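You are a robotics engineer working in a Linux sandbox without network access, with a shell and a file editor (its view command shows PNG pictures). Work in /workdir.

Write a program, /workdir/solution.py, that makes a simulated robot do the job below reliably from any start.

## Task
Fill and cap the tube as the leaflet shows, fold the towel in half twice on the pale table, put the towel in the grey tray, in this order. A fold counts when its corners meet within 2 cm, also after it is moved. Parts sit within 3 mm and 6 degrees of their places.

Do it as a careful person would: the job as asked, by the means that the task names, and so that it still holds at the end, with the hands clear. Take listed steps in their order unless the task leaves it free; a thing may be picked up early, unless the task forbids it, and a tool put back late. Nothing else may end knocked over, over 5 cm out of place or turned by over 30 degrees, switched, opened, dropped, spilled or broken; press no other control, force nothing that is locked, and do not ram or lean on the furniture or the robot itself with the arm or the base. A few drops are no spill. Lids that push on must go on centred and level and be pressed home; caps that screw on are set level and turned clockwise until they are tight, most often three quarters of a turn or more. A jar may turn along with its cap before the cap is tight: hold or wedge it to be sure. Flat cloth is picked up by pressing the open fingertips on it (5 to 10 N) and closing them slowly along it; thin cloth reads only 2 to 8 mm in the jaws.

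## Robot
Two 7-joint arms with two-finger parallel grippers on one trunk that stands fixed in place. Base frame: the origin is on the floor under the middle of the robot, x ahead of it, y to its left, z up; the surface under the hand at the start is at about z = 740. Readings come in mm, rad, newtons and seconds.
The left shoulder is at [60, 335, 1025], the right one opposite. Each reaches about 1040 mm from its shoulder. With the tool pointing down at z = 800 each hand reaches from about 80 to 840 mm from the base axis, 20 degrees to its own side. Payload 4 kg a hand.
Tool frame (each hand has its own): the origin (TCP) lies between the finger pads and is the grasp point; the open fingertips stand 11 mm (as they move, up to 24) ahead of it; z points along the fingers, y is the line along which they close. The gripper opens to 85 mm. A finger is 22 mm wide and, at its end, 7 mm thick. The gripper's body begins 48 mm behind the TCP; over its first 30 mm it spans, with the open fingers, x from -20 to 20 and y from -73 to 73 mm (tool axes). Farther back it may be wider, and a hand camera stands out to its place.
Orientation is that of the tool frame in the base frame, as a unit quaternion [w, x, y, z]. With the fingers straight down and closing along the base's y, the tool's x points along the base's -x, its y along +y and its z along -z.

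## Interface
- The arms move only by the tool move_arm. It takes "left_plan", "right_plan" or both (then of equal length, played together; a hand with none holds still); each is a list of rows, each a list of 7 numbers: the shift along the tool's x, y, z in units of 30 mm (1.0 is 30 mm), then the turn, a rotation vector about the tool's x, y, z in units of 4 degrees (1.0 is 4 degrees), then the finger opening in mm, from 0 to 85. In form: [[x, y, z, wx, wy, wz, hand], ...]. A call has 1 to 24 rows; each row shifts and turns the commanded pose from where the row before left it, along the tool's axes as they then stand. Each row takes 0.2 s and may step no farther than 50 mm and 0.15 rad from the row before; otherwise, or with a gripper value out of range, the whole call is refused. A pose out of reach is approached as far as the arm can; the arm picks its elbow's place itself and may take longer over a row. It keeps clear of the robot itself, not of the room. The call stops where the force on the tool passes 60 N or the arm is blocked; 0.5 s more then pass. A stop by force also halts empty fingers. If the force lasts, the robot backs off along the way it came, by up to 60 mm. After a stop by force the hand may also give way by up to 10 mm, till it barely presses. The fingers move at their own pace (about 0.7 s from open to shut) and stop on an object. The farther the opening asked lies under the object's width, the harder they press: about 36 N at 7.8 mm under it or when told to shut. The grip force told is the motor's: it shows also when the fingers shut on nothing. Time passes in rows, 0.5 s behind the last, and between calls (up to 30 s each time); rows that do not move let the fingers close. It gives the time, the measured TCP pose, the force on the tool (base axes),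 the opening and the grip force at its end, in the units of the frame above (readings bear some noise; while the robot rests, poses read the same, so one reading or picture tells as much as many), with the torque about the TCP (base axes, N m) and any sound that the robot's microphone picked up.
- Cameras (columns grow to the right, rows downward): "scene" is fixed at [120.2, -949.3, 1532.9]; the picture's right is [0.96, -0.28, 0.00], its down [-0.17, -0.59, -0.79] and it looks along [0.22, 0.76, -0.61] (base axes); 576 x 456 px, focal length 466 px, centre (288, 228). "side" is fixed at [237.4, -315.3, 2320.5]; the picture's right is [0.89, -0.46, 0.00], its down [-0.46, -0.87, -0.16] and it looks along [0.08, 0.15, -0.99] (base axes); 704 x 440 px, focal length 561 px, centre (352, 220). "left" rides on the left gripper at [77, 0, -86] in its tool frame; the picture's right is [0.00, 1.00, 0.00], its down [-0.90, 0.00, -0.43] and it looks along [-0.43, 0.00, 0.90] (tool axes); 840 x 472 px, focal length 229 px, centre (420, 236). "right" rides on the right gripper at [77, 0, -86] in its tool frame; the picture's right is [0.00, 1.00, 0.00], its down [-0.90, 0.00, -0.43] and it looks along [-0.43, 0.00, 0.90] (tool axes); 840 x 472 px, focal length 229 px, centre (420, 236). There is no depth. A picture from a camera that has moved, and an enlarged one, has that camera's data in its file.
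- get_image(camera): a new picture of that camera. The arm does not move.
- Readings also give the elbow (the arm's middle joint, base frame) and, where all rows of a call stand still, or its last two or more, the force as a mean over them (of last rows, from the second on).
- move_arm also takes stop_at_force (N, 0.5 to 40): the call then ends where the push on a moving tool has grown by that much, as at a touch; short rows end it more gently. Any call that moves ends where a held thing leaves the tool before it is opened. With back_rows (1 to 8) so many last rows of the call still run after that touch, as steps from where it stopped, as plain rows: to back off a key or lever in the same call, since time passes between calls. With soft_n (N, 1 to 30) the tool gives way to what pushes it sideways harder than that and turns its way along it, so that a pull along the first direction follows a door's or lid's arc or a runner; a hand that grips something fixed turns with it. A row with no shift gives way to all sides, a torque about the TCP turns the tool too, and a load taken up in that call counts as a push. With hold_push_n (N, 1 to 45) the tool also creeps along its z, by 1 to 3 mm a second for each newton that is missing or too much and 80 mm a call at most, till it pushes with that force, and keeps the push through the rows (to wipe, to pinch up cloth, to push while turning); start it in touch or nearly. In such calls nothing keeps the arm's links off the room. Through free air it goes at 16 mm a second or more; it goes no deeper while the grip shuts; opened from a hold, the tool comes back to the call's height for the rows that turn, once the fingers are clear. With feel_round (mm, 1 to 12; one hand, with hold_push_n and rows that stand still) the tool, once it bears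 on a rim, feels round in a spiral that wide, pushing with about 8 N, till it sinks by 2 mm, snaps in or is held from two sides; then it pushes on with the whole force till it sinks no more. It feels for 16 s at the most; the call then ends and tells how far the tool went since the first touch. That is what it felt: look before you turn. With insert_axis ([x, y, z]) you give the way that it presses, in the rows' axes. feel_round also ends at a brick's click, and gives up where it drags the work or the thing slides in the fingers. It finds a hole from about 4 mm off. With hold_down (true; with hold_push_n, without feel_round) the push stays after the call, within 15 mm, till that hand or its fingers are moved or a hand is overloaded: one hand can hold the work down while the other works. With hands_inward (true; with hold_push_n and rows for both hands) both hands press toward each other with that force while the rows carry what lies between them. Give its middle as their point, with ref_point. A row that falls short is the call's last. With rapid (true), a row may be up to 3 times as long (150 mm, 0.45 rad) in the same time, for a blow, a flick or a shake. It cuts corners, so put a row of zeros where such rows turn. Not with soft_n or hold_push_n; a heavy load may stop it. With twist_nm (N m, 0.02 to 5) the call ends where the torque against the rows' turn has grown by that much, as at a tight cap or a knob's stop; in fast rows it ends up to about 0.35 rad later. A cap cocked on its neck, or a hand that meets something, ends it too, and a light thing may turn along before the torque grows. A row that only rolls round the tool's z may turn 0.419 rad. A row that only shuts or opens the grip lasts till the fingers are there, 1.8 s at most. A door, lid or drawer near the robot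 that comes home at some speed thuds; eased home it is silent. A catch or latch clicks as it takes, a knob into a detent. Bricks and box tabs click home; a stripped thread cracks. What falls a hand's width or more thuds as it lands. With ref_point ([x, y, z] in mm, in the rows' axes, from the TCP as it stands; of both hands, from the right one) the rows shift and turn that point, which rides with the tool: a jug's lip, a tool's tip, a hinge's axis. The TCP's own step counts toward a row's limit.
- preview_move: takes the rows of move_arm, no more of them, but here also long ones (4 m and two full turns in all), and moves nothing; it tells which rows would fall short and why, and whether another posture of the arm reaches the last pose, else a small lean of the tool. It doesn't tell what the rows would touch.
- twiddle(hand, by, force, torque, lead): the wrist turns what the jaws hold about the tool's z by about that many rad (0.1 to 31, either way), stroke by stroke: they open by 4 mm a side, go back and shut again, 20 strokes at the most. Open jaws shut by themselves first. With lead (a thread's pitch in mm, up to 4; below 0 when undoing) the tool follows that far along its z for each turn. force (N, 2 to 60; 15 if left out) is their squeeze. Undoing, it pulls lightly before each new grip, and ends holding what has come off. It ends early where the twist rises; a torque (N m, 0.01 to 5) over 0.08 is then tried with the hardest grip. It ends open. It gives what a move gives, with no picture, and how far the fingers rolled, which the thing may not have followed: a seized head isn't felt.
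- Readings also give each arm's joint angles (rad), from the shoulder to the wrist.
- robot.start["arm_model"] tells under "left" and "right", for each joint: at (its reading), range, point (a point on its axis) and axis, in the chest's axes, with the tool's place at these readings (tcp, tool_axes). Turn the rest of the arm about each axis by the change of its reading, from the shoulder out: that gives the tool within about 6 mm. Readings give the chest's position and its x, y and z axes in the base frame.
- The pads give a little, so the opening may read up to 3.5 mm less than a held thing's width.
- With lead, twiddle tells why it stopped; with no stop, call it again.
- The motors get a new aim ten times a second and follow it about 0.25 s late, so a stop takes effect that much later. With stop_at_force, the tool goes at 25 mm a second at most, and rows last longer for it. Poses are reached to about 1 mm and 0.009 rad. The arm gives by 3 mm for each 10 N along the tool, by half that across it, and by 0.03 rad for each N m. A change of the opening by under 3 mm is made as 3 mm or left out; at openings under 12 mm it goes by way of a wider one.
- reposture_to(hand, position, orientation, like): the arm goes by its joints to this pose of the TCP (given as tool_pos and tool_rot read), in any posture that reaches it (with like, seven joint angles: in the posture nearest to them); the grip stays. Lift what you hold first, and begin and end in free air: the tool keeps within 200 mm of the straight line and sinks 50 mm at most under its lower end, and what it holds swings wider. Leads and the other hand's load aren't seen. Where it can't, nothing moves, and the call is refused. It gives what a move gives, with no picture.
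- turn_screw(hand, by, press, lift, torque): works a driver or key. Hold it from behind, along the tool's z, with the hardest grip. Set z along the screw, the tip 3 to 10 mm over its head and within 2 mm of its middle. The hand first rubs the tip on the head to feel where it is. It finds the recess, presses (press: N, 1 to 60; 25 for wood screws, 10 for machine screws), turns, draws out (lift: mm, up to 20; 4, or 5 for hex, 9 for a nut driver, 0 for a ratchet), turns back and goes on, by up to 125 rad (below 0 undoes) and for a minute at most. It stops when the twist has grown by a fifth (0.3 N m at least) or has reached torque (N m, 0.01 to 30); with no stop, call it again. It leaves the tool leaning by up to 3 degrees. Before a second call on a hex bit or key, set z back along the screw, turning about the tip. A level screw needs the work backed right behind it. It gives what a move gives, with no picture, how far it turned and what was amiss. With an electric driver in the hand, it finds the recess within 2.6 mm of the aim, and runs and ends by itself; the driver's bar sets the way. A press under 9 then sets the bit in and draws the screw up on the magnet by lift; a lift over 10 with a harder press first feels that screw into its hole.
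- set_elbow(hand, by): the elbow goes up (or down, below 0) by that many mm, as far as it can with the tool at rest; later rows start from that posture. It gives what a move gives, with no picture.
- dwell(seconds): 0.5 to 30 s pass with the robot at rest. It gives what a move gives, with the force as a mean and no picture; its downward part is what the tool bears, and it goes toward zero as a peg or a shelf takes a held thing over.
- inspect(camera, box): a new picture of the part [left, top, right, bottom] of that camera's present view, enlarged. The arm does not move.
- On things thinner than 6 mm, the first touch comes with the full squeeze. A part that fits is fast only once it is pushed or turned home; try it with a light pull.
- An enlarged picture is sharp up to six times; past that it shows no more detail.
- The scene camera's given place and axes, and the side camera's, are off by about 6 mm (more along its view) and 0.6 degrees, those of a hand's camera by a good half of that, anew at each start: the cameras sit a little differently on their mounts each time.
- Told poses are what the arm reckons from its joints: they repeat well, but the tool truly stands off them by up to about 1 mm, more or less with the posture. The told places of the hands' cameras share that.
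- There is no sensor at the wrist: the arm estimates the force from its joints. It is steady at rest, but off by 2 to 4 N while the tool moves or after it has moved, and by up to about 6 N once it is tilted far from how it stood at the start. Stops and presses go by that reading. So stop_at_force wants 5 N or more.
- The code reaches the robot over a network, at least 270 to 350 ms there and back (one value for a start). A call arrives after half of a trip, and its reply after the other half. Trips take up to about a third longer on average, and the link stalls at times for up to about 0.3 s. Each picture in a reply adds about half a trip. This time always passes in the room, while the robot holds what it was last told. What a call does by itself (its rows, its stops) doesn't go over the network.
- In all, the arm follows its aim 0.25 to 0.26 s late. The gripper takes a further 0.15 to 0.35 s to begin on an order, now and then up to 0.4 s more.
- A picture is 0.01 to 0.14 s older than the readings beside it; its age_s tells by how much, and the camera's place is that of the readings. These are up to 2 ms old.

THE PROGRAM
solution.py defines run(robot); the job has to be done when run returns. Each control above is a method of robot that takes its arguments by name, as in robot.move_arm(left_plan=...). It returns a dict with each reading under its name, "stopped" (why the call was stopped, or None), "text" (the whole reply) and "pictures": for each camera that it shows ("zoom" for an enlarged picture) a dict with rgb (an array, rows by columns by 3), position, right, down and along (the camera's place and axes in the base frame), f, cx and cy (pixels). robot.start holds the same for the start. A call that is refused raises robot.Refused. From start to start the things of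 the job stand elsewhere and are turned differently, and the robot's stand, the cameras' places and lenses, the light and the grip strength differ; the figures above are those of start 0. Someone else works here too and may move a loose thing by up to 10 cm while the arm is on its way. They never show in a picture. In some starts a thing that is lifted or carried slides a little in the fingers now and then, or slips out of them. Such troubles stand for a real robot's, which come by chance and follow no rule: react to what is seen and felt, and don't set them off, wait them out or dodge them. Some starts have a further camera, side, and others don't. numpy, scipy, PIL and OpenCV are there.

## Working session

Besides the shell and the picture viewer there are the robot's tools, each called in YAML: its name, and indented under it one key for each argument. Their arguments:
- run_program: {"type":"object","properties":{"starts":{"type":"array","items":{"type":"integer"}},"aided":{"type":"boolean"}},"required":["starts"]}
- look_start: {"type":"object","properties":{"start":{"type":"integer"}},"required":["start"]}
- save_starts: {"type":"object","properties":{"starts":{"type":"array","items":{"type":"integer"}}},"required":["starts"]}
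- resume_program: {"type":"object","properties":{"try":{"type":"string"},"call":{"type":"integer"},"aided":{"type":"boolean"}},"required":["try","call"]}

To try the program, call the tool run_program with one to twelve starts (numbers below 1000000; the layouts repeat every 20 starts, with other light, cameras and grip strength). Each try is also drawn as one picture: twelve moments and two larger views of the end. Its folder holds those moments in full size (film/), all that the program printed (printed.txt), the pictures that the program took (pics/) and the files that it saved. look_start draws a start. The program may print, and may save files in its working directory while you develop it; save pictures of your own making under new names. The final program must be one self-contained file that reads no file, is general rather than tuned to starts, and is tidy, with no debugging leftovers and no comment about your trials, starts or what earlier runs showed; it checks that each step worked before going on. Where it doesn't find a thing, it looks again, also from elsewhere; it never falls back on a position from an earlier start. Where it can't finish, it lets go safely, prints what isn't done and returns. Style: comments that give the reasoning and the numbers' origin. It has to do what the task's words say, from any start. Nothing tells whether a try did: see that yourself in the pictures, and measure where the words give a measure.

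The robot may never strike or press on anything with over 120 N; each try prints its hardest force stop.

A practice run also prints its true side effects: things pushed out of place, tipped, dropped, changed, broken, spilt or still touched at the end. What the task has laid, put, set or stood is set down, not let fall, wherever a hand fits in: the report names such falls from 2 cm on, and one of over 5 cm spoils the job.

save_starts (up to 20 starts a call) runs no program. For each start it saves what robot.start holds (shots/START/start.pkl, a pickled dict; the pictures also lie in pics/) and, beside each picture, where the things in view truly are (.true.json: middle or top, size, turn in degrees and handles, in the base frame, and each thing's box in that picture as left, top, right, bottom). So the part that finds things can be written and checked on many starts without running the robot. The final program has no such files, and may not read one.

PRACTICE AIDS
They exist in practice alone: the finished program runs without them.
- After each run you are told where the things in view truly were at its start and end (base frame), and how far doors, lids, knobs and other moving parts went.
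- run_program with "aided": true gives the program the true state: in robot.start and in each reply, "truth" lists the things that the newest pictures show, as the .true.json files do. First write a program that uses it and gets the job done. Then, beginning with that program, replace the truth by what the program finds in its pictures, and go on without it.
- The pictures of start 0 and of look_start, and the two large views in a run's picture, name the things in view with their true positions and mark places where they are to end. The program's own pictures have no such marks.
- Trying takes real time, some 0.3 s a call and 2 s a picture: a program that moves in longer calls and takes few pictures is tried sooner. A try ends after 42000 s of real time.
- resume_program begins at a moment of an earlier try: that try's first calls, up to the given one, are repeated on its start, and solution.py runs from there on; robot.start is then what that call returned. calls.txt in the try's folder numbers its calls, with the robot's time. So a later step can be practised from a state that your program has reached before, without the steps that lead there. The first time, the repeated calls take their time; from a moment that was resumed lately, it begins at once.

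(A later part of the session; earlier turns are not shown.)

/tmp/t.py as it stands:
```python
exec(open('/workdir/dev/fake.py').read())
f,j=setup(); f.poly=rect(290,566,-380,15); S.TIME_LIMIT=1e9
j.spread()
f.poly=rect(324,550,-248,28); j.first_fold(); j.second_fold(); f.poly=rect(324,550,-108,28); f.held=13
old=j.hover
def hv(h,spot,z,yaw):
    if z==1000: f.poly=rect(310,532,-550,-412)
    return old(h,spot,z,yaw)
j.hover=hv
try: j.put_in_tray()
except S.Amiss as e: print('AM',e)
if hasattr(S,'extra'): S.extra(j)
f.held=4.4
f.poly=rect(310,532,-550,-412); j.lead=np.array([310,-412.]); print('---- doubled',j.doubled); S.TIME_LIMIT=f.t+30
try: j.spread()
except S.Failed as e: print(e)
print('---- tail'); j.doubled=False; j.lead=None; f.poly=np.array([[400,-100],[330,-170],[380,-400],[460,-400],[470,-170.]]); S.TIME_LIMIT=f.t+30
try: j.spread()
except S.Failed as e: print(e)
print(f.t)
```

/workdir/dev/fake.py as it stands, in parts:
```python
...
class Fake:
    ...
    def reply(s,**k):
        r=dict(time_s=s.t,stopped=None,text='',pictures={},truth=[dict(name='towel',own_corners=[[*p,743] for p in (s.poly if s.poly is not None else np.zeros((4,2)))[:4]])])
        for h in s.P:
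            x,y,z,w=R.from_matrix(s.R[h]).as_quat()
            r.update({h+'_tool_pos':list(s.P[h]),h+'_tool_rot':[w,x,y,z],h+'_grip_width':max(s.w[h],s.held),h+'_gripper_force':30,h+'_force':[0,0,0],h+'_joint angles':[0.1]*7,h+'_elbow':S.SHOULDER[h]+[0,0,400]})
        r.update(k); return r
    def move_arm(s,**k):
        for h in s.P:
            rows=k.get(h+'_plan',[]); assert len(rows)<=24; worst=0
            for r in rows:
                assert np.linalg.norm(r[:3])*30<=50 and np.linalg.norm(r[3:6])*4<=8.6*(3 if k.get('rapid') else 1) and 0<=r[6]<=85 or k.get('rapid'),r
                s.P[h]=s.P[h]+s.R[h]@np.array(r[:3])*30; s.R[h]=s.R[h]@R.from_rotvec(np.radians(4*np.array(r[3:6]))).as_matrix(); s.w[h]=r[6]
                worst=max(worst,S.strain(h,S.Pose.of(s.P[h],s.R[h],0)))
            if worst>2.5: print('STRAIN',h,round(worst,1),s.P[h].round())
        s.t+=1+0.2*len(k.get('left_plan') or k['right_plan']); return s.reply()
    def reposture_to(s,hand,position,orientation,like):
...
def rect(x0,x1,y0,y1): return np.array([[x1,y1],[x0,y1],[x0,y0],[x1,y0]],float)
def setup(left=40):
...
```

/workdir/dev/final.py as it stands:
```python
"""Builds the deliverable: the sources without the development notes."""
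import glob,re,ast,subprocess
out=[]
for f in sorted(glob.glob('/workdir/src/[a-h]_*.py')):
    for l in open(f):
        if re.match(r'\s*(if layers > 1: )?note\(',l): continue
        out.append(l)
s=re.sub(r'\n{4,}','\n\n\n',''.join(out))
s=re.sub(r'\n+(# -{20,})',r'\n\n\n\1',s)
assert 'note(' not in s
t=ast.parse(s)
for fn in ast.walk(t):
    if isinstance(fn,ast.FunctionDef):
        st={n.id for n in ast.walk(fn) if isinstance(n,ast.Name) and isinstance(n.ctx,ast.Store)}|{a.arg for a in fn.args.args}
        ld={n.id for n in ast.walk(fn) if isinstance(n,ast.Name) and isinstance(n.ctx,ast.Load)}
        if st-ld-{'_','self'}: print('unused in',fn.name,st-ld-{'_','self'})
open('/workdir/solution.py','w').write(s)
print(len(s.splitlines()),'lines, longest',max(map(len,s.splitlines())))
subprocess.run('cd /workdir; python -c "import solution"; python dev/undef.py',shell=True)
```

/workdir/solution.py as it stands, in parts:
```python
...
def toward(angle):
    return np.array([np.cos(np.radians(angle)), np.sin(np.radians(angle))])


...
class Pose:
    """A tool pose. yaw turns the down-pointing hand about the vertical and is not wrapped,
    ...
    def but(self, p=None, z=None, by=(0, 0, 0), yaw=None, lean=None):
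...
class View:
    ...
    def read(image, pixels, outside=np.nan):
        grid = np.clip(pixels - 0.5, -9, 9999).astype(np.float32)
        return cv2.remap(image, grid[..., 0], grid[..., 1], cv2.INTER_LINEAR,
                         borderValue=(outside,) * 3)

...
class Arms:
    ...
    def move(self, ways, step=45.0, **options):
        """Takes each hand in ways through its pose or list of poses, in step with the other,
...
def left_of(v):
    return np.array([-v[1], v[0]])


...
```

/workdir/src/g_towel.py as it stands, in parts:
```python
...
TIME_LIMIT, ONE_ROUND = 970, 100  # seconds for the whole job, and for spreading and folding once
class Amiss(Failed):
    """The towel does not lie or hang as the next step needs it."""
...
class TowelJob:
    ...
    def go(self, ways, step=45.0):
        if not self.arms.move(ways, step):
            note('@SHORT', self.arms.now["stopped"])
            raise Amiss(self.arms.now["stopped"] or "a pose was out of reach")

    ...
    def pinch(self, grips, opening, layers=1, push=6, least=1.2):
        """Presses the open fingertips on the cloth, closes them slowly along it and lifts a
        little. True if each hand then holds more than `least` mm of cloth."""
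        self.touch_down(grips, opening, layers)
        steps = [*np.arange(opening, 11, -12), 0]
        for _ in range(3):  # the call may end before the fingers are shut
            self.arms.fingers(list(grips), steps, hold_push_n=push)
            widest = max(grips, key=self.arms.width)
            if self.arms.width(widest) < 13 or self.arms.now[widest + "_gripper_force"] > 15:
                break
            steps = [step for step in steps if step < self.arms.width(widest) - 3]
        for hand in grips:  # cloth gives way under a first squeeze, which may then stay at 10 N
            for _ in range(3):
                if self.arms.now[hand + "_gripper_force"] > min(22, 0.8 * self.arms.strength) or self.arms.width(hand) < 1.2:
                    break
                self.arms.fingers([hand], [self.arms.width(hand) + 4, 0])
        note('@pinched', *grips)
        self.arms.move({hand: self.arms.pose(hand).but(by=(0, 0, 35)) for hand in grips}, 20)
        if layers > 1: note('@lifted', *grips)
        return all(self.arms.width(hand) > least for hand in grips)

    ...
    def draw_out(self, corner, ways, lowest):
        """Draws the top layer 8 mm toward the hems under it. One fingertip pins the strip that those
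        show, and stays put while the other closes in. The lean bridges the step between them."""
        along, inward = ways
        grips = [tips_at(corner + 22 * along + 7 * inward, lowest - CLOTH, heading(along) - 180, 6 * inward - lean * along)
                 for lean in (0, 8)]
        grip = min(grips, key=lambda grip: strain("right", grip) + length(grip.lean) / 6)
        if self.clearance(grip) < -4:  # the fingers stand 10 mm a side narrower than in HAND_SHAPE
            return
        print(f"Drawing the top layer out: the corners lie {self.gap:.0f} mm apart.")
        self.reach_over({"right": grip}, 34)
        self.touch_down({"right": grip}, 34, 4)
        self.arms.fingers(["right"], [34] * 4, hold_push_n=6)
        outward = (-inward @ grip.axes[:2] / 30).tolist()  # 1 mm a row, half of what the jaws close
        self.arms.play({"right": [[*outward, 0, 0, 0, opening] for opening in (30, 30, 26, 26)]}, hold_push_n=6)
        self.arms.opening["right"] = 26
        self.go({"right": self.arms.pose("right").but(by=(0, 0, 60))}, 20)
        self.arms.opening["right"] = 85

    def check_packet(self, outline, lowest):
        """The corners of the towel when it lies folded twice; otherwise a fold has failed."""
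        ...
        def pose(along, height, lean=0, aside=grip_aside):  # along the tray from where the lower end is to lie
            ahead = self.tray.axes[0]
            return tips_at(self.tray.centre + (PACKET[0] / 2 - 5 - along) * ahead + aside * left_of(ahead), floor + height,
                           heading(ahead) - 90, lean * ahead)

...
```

```bash
cd /workdir; echo ---
```

```text
---
```

save_starts:
  starts: [0]

```text
shots/0: start.pkl, pics/000_scene.true.json, pics/000_right.true.json, pics/000_left.true.json, pics/000_side.true.json
```

```bash
cd /workdir && ls runs/050_start613 && ls runs | grep -v _start | tail; grep -v '^@' runs/050_start613/printed.txt | tail -15; echo ----; grep -v '^@' runs/050_start610/printed.txt | tail -8
```

```text
calls.txt
film
film.png
pics
printed.txt
solution.py
Folded once, the corners 20 mm apart.
Folded twice, the corners 17 mm apart.
Drawing the top layer out: the corners lie 19 mm apart.
Folding the towel anew: stopped in row 4 (right hand): the held thing left the tool; the commanded pose is now the measured one.
Folded once, the corners 22 mm apart.
Drawing the top layer out: the corners lie 21 mm apart.
Drawing the top layer out: the corners lie 20 mm apart.
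Folding the towel anew: stopped in row 4 (right hand): the held thing left the tool; the commanded pose is now the measured one.
The tube is filled and capped. Not done: folding the towel and laying it in the tray (the time ran out).
----
Drawing the top layer out: the corners lie 18 mm apart.
Folding the towel anew: stopped in row 4 (right hand): the held thing left the tool; the commanded pose is now the measured one.
Folded once, the corners 16 mm apart.
Drawing the top layer out: the corners lie 27 mm apart.
Folded twice, the corners 15 mm apart.
Drawing the top layer out: the corners lie 18 mm apart.
Folding the towel anew: stopped in row 4 (right hand): the held thing left the tool; the commanded pose is now the measured one.
The tube is filled and capped. Not done: folding the towel and laying it in the tray (the time ran out).
```

```bash
cd /workdir && grep -n "def move" -A42 src/d_arms.py | head -90; grep -n "def play" -A25 src/d_arms.py; grep -n "def measure_corners" -A26 src/g_towel.py; grep -n "def hover" -A22 src/g_towel.py; grep -n "draw_out" src/*.py; sed -n 512,520p src/g_towel.py
```

```text
85:    def move(self, ways, step=45.0, **options):
86-        """Takes each hand in ways through its pose or list of poses, in step with the other,
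87-        at `step` mm a row at most. True if they got there. Nothing moves if they would meet."""
88-        ways = {hand: way if isinstance(way, list) else [way] for hand, way in ways.items()}
89-        last = {hand: self.pose(hand) for hand in HANDS}
90-        least_gap = min(12, gap_between(*last.values()) - 2)
91-        rows = {hand: [] for hand in ways}
92-        for leg in range(max(map(len, ways.values()))):
93-            legs = {hand: (last[hand], way[min(leg, len(way) - 1)]) for hand, way in ways.items()}
94-            # A row may turn by 8.6 degrees.
95-            count = int(max(max(length(b.p - a.p) / step, np.hypot(b.yaw - a.yaw, length(b.lean - a.lean)) / 7.5)
96-                            for a, b in legs.values())) + 1
97-            for i in range(1, count + 1):
98-                for hand, (start, end) in legs.items():
99-                    a, b = last[hand], start.mix(end, i / count)
100-                    twist = Rotation.from_matrix(a.axes.T @ b.axes).as_rotvec(degrees=True)
101-                    rows[hand].append([float(v) for v in (*a.to_tool(b.p) / 30, *twist / 4, self.opening[hand])])
102-                    last[hand] = b
103-                if gap_between(*last.values()) < least_gap:
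104-                    note('GAP', last['left'].p, last['left'].yaw, last['right'].p, last['right'].yaw)
105-                    return False
106-        done = self.play(rows, **options)
107-        if done:
108-            self.yaw.update({hand: last[hand].yaw for hand in ways})
109-        return done
110-
111-    def go(self, hand, way, step=45.0):
112-        """A move through free air, which has to succeed."""
113-        if not self.move({hand: way}, step):
114-            if "left the tool" in (self.now["stopped"] or ""):
115-                raise Dropped("a part left the hand")
116-            raise Failed(f"the {hand} hand was stopped on its way")
117-
118-    def elbow_aside(self, hand):
119-        """From the upright plane through shoulder and wrist, in which it is out of everything's way.
120-        A quarter turn of the hand swings it by about 45 mm, and it does not come back by itself."""
121-        return abs((self.now[hand + "_elbow"] - SHOULDER[hand]) @ unit(np.cross(arm_at(hand, self.pose(hand))[0], UP)))
122-
123-    def raise_elbow(self, hand):
124-        """Keeps the elbow off the wall, with the tool at rest. That leaves it up to 50 mm aside."""
125-        if abs(self.now[hand + "_joint angles"][0]) > 1.8:  # the shoulder has flipped over, and nears its stop
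126-            self.plumb_arm(hand)
127-        if self.elbow_aside(hand) > 70:
72:    def play(self, rows, **options):
73-        """Runs rows for one or both hands; True if none was stopped."""
74-        count = len(next(iter(rows.values())))
75-        for first in range(0, count, 24):
76-            plans = {hand + "_plan": plan[first:first + 24] for hand, plan in rows.items()}
77-            self.now = self.robot.move_arm(**plans, **options)
78-            for hand in rows:
79-                self.pose(hand)
80-                self.strength = max(self.strength, self.now[hand + "_gripper_force"])
81-            if self.now["stopped"] or "out of reach" in self.now["text"]:
82-                return False
83-        return True
84-
85-    def move(self, ways, step=45.0, **options):
86-        """Takes each hand in ways through its pose or list of poses, in step with the other,
87-        at `step` mm a row at most. True if they got there. Nothing moves if they would meet."""
88-        ways = {hand: way if isinstance(way, list) else [way] for hand, way in ways.items()}
89-        last = {hand: self.pose(hand) for hand in HANDS}
90-        least_gap = min(12, gap_between(*last.values()) - 2)
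91-        rows = {hand: [] for hand in ways}
92-        for leg in range(max(map(len, ways.values()))):
93-            legs = {hand: (last[hand], way[min(leg, len(way) - 1)]) for hand, way in ways.items()}
94-            # A row may turn by 8.6 degrees.
95-            count = int(max(max(length(b.p - a.p) / step, np.hypot(b.yaw - a.yaw, length(b.lean - a.lean)) / 7.5)
96-                            for a, b in legs.values())) + 1
97-            for i in range(1, count + 1):
505:    def measure_corners(self, spot, ways, lowest, stack, yaw):
506-        """The corners that lie on one another at a spot, the lowest at that height and the top one,
507-        which comes first, so much above it. Their hems show to a camera a little outside them."""
508-        inward = np.sum(ways, axis=0)
509-        view = self.hover("right", spot - 25 * inward + CAMERA[0] * toward(yaw), 860, yaw)
510-        close = self.arms.enlarge("right", view, [at(spot, lowest), at(spot + 45 * inward, lowest + stack)], 24)
511-        corners = stacked_corners(close, spot, ways, lowest + stack, lowest + stack / 4)
512-        self.gap, self.lead = max(length(a - b) for a in corners for b in corners), spot
513-        note('@gap', self.gap, *corners)
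514-        return corners
515-
516-    def check_gap(self, limit):
517-        if self.gap > limit and self.arms.now["time_s"] < TIME_LIMIT - ONE_ROUND:
518-            raise Amiss(f"the corners lie {self.gap:.0f} mm apart")
519-
520-    def folded(self, outline, size):
521-        """The corners of an outline that is a smooth rectangle of this size; otherwise the fold has failed."""
522-        rough = outline.corners
523-        self.lead = rough[1]  # there the hems end, should it have to be undone
524-        corners = [outline.corner_at(rough[i], unit(rough[i - 1] - rough[i]), unit(rough[i - 3] - rough[i]))
525-                   for i in range(4)]
526-        if any(corner is None for corner in corners):
527-            raise Amiss("the folded towel has no straight edges")
528-        sides = np.linalg.norm(corners - np.roll(corners, -1, 0), axis=1)
529-        fill = outline.area / np.prod(2 * Box(outline.points).half)
530-        note('corners', *corners, 'sides', sides, 'box', 2 * Box(outline.points).half, 'fill', 100 * fill, 'creases', outline.creases(20))
531-        if abs(sides - [*size, *size]).max() > 17 or fill < 0.89 or outline.creases(20) > 450:
55:    def hover(self, hand, spot, z, yaw):
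56-        """Takes a hand over a spot and looks."""
57-        here = self.arms.pose(hand)
58-        self.go({hand: [here.but(z=max(here.p[2], min(z, 960))), Pose(at(spot, z), yaw)]})
59-        self.arms.raise_elbow(hand)
60-        return self.arms.look(hand)
61-
62-    def locate_tray(self, yaw):
63-        for spot in ([self.tray.centre] if self.tray else []) + [(430, -470), (430, -370), (430, -570)]:
64-            view = self.hover("right", spot, 1070, yaw)
65-            tray = find_tray(view)
66-            if tray and length(tray.centre - spot) > 60:
67-                view = self.hover("right", tray.centre, 1070, yaw)
68-                tray = find_tray(view)
69-            if tray:
70-                self.tray = tray
71-                return view
72-        raise Failed("the tray was not found")
73-
74-    def survey(self):
75-        """Finds the tray, and by it how the right camera sits, then the room for folding."""
76-        self.park_left(90)
77-        sightings = [(self.locate_tray(yaw), np.c_[self.tray.corners, [TRAY_RIM] * 4]) for yaw in (-20, -200, -110)]
src/g_towel.py:586:    def draw_out(self, corner, ways, lowest):
src/g_towel.py:616:            self.draw_out(top, ways, lowest)
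        self.gap, self.lead = max(length(a - b) for a in corners for b in corners), spot
        note('@gap', self.gap, *corners)
        return corners

    def check_gap(self, limit):
        if self.gap > limit and self.arms.now["time_s"] < TIME_LIMIT - ONE_ROUND:
            raise Amiss(f"the corners lie {self.gap:.0f} mm apart")

    def folded(self, outline, size):
```

```bash
cd /workdir && cat /tmp/t3.py; grep -h -o "Folding the towel anew: .\{0,70\}" runs/050_start*/printed.txt | sort | uniq -c; grep -h -c "Drawing the top" runs/050_start*/printed.txt | paste -sd+ | bc 2>/dev/null || grep -h "Drawing the top" runs/050_start*/printed.txt | wc -l; for d in runs/050_start*; do echo "$d: $(tail -1 $d/printed.txt)"; done
```

```text
exec(open('/workdir/dev/fake.py').read())
np.set_printoptions(suppress=True,precision=1)
S.TIME_LIMIT=1e9
for left,c,low,ang,tray in ((40,(325,15),743,0,None),(130,(290,105),743,5,None),(40,(290,15),743,-5,None),(40,(272,-445),747,0,(384,-503)),(40,(276,-430),747,0,(384,-486)),(40,(296,-409),747,-15,(392,-485)),(40,(338,-342),747,6,(451,-383)),(40,(284,-459),747,10,(403,-485))):
    f,j=setup(left); j.left=left
    if tray: j.tray=S.Box(np.array(tray)+rect(-158,158,-103,103)@np.array([S.toward(ang),S.toward(ang+90)]))
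    f.poly=rect(324,550,-108,28); j.gap=21
    f.P['left']=np.array([400,310,1070.]); f.R['left']=S.Pose([0,0,0],180).axes; j.arms.yaw['left']=180
    f.P['right']=np.array([c[0]+30,c[1]-30,860.]); f.R['right']=S.Pose([0,0,0],-45).axes; j.arms.yaw['right']=-45; j.arms.now=f.reply()
    old=f.move_arm; log=[]
    def mv(**k):
        r=old(**k); p=S.Pose.of(f.P['right'],f.R['right'],-180); w=f.w['right']
        if p.p[2]<790: log.append((p.to_base([0,-w/2,S.finger_reach(w)]).round(1).tolist(),p.to_base([0,w/2,S.finger_reach(w)]).round(1).tolist(),round(S.strain('right',p),1),round(j.clearance(p)),p.lean.round().tolist()))
        return r
    f.move_arm=mv
    a=S.toward(ang); j.draw_out(np.array(c,float),(a,-S.left_of(a)),low); print(c,f.t,*log,sep='\n   ')
# fallen shuttle as in the last batch
f,j=setup(); t=S.TubeJob(j.arms); t.board=S.Box(rect(273,463,80,390)); t.board=S.Box(rect(213,523,140,330)); t.tube=S.Tube(np.array([450,184,748.])); t.cap=S.Cap(np.array([264,187,748.])); t.count=3
for h in (190,0,100,270):
    ax=S.at(69.3*S.toward(h),-18); sh=S.Shuttle(np.array([262,387,740+30.6])-S.at(35*S.toward(h),0),ax)
    g=t.shuttle_grasp(sh,np.arange(15,271,15)); g0=t.across_cork(sh,g.yaw)
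    print(h,sh.top.round(),g.p,g.yaw,g.lean,'strain',round(S.strain('left',g),1),'upright',round(S.strain('left',g0),1),'lean',-g.lean@S.unit(sh.axis[:2]))
    for z in (890,990,1010): print('   ',z,round(S.strain('left',g.but(z=z)),1),end='')
    print()
sh=S.Shuttle(np.array([420,400,740+30.6]),S.at(69.3*S.toward(200),-18)); g=t.shuttle_grasp(sh,np.arange(15,271,15)); print(g.lean,g.yaw)
      6 Folding the towel anew: stopped in row 4 (right hand): the held thing left the tool; the comma
10
runs/050_start414: The tube is filled and capped. The towel lies folded in the tray, its corners within 13 mm.
runs/050_start428: The tube is filled and capped. The towel lies folded in the tray, its corners within 8 mm.
runs/050_start605: The tube is filled and capped. The towel lies folded in the tray, its corners within 20 mm.
runs/050_start606: The tube is filled and capped. The towel lies folded in the tray, its corners within 17 mm.
runs/050_start607: The tube is filled and capped. The towel lies folded in the tray, its corners within 15 mm.
runs/050_start608: The tube is filled and capped. The towel lies folded in the tray, its corners within 15 mm.
runs/050_start609: The tube is filled and capped. The towel lies folded in the tray, its corners within 16 mm.
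runs/050_start610: The tube is filled and capped. Not done: folding the towel and laying it in the tray (the time ran out).
runs/050_start611: The tube is filled and capped. The towel lies folded in the tray, its corners within 5 mm.
runs/050_start612: The tube is filled and capped. The towel lies folded in the tray, its corners within 12 mm.
runs/050_start613: The tube is filled and capped. Not done: folding the towel and laying it in the tray (the time ran out).
runs/050_start614: The tube is filled and capped. The towel lies folded in the tray, its corners within 8 mm.
```

```bash
cd /workdir && python - <<'EOF'
p='src/g_towel.py'; s=open(p).read()
old='''        self.go({"right": self.arms.pose("right").but(by=(0, 0, 60))}, 20)
        self.arms.opening["right"] = 85

    def check_packet'''
new='''        # Cloth gathered between the fingertips counts as held, and ends the lift as it drops back.
        # It is meant to stay behind, and the corners are measured next.
        lifted = self.arms.move({"right": self.arms.pose("right").but(by=(0, 0, 60))}, 20)
        if not lifted and "left the tool" not in (self.arms.now["stopped"] or ""):
            raise Amiss("the hand was stopped as it left the towel")
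        self.arms.opening["right"] = 85

    def check_packet'''
assert s.count(old)==1; s=s.replace(old,new)
old='TIME_LIMIT, ONE_ROUND = 970, 100'; assert s.count(old)==1
s=s.replace(old,'TIME_LIMIT, ONE_ROUND = 3000, 450')
open(p,'w').write(s)
EOF
python dev/final.py && diff dev/solution_v050.py solution.py; python -m py_compile solution.py && echo compiled
grep -n -E "note\(|truth|open\(|pickle|imwrite|\.save\(" solution.py; head -5 dev/fake.py
cat > /tmp/t4.py <<'EOF'
exec(open('/workdir/dev/fake.py').read())
print('module', S.__file__, S.TIME_LIMIT, S.ONE_ROUND)
for stop in (None, "stopped in row 4 (right hand): the held thing left the tool; the commanded pose is now the measured one", "stopped in row 2 (right hand): the arm is blocked"):
    f,j=setup(40); j.left=40; c=(325,15)
    f.poly=rect(324,550,-108,28); j.gap=21
    f.P['left']=np.array([400,310,1070.]); f.R['left']=S.Pose([0,0,0],180).axes; j.arms.yaw['left']=180
    f.P['right']=np.array([c[0]+30,c[1]-30,860.]); f.R['right']=S.Pose([0,0,0],-45).axes; j.arms.yaw['right']=-45; j.arms.now=f.reply()
    old=f.move_arm
    def mv(**k):
        r=old(**k)
        if 'hold_push_n' not in k and k.get('right_plan') and k['right_plan'][-1][6]==26: r['stopped']=stop
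        return r
    f.move_arm=mv
    a=S.toward(0)
    try:
        j.draw_out(np.array(c,float),(a,-S.left_of(a)),743); print(repr(stop)[:60],'-> goes on; z',f.P['right'][2].round(),'opening',j.arms.opening['right'])
    except S.Amiss as e: print(repr(stop)[:60],'-> Amiss:',e)
EOF
timeout 200 python /tmp/t4.py; timeout 150 python /tmp/t3.py >/tmp/t3.out 2>&1; echo t3 rc $?; timeout 200 python /tmp/t.py >/tmp/t.out 2>&1; echo t rc $?; tail -5 /tmp/t.out
```

```text
undefined: []
unused: ['green', 'clear']
unused in rings {'arc'}
2029 lines, longest 125
1359c1359
< TIME_LIMIT, ONE_ROUND = 970, 100  # seconds for the whole job, and for spreading and folding once
---
> TIME_LIMIT, ONE_ROUND = 3000, 450  # seconds for the whole job, and for spreading and folding once
1921c1921,1925
<         self.go({"right": self.arms.pose("right").but(by=(0, 0, 60))}, 20)
---
>         # Cloth gathered between the fingertips counts as held, and ends the lift as it drops back.
>         # It is meant to stay behind, and the corners are measured next.
>         lifted = self.arms.move({"right": self.arms.pose("right").but(by=(0, 0, 60))}, 20)
>         if not lifted and "left the tool" not in (self.arms.now["stopped"] or ""):
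>             raise Amiss("the hand was stopped as it left the towel")
compiled
"""a kinematic stand-in for the robot with a painted towel: catches Python errors and strained poses"""
import sys,os,numpy as np,cv2
sys.path.insert(0,'/workdir'); import solution as S
from scipy.spatial.transform import Rotation as R
class Fake:
module /workdir/solution.py 3000 450
Drawing the top layer out: the corners lie 21 mm apart.
None -> goes on; z 836.0 opening 85
Drawing the top layer out: the corners lie 21 mm apart.
'stopped in row 4 (right hand): the held thing left the tool -> goes on; z 836.0 opening 85
Drawing the top layer out: the corners lie 21 mm apart.
'stopped in row 2 (right hand): the arm is blocked' -> Amiss: the hand was stopped as it left the towel
t3 rc 0
t rc 0
---- doubled True
the time ran out
---- tail
the time ran out
230.70000000000007
```

```bash
cd /workdir && for d in runs/050_start*; do echo "$d nudges $(grep -c 'Drawing the top' $d/printed.txt) stops $(grep -c 'left the tool' $d/printed.txt)"; grep -v -E "^(Drawing|Folded|The tube is filled and capped\. )" $d/printed.txt | cut -c1-150 | sed 's/^/     /'; done
```

```text
runs/050_start414 nudges 0 stops 0
runs/050_start428 nudges 0 stops 0
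runs/050_start605 nudges 2 stops 1
     Folding the towel anew: stopped in row 4 (right hand): the held thing left the tool; the commanded pose is now the measured one.
runs/050_start606 nudges 1 stops 0
runs/050_start607 nudges 0 stops 0
runs/050_start608 nudges 0 stops 0
runs/050_start609 nudges 1 stops 1
     Folding the towel anew: stopped in row 4 (right hand): the held thing left the tool; the commanded pose is now the measured one.
runs/050_start610 nudges 3 stops 2
     Folding the towel anew: stopped in row 4 (right hand): the held thing left the tool; the commanded pose is now the measured one.
     Folding the towel anew: stopped in row 4 (right hand): the held thing left the tool; the commanded pose is now the measured one.
runs/050_start611 nudges 0 stops 0
runs/050_start612 nudges 0 stops 0
runs/050_start613 nudges 3 stops 2
     Folding the towel anew: stopped in row 4 (right hand): the held thing left the tool; the commanded pose is now the measured one.
     Folding the towel anew: stopped in row 4 (right hand): the held thing left the tool; the commanded pose is now the measured one.
runs/050_start614 nudges 0 stops 0
```

```bash
cd /workdir && cp solution.py dev/solution_v051.py && grep -n "TIME_LIMIT" /tmp/t.py; python -c "import solution; print(solution.run, solution.TIME_LIMIT)"
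```

```text
2:f,j=setup(); f.poly=rect(290,566,-380,15); S.TIME_LIMIT=1e9
14:f.poly=rect(310,532,-550,-412); j.lead=np.array([310,-412.]); print('---- doubled',j.doubled); S.TIME_LIMIT=f.t+30
17:print('---- tail'); j.doubled=False; j.lead=None; f.poly=np.array([[400,-100],[330,-170],[380,-400],[460,-400],[470,-170.]]); S.TIME_LIMIT=f.t+30
<function run at 0x7ff3ff8863e0> 3000
```

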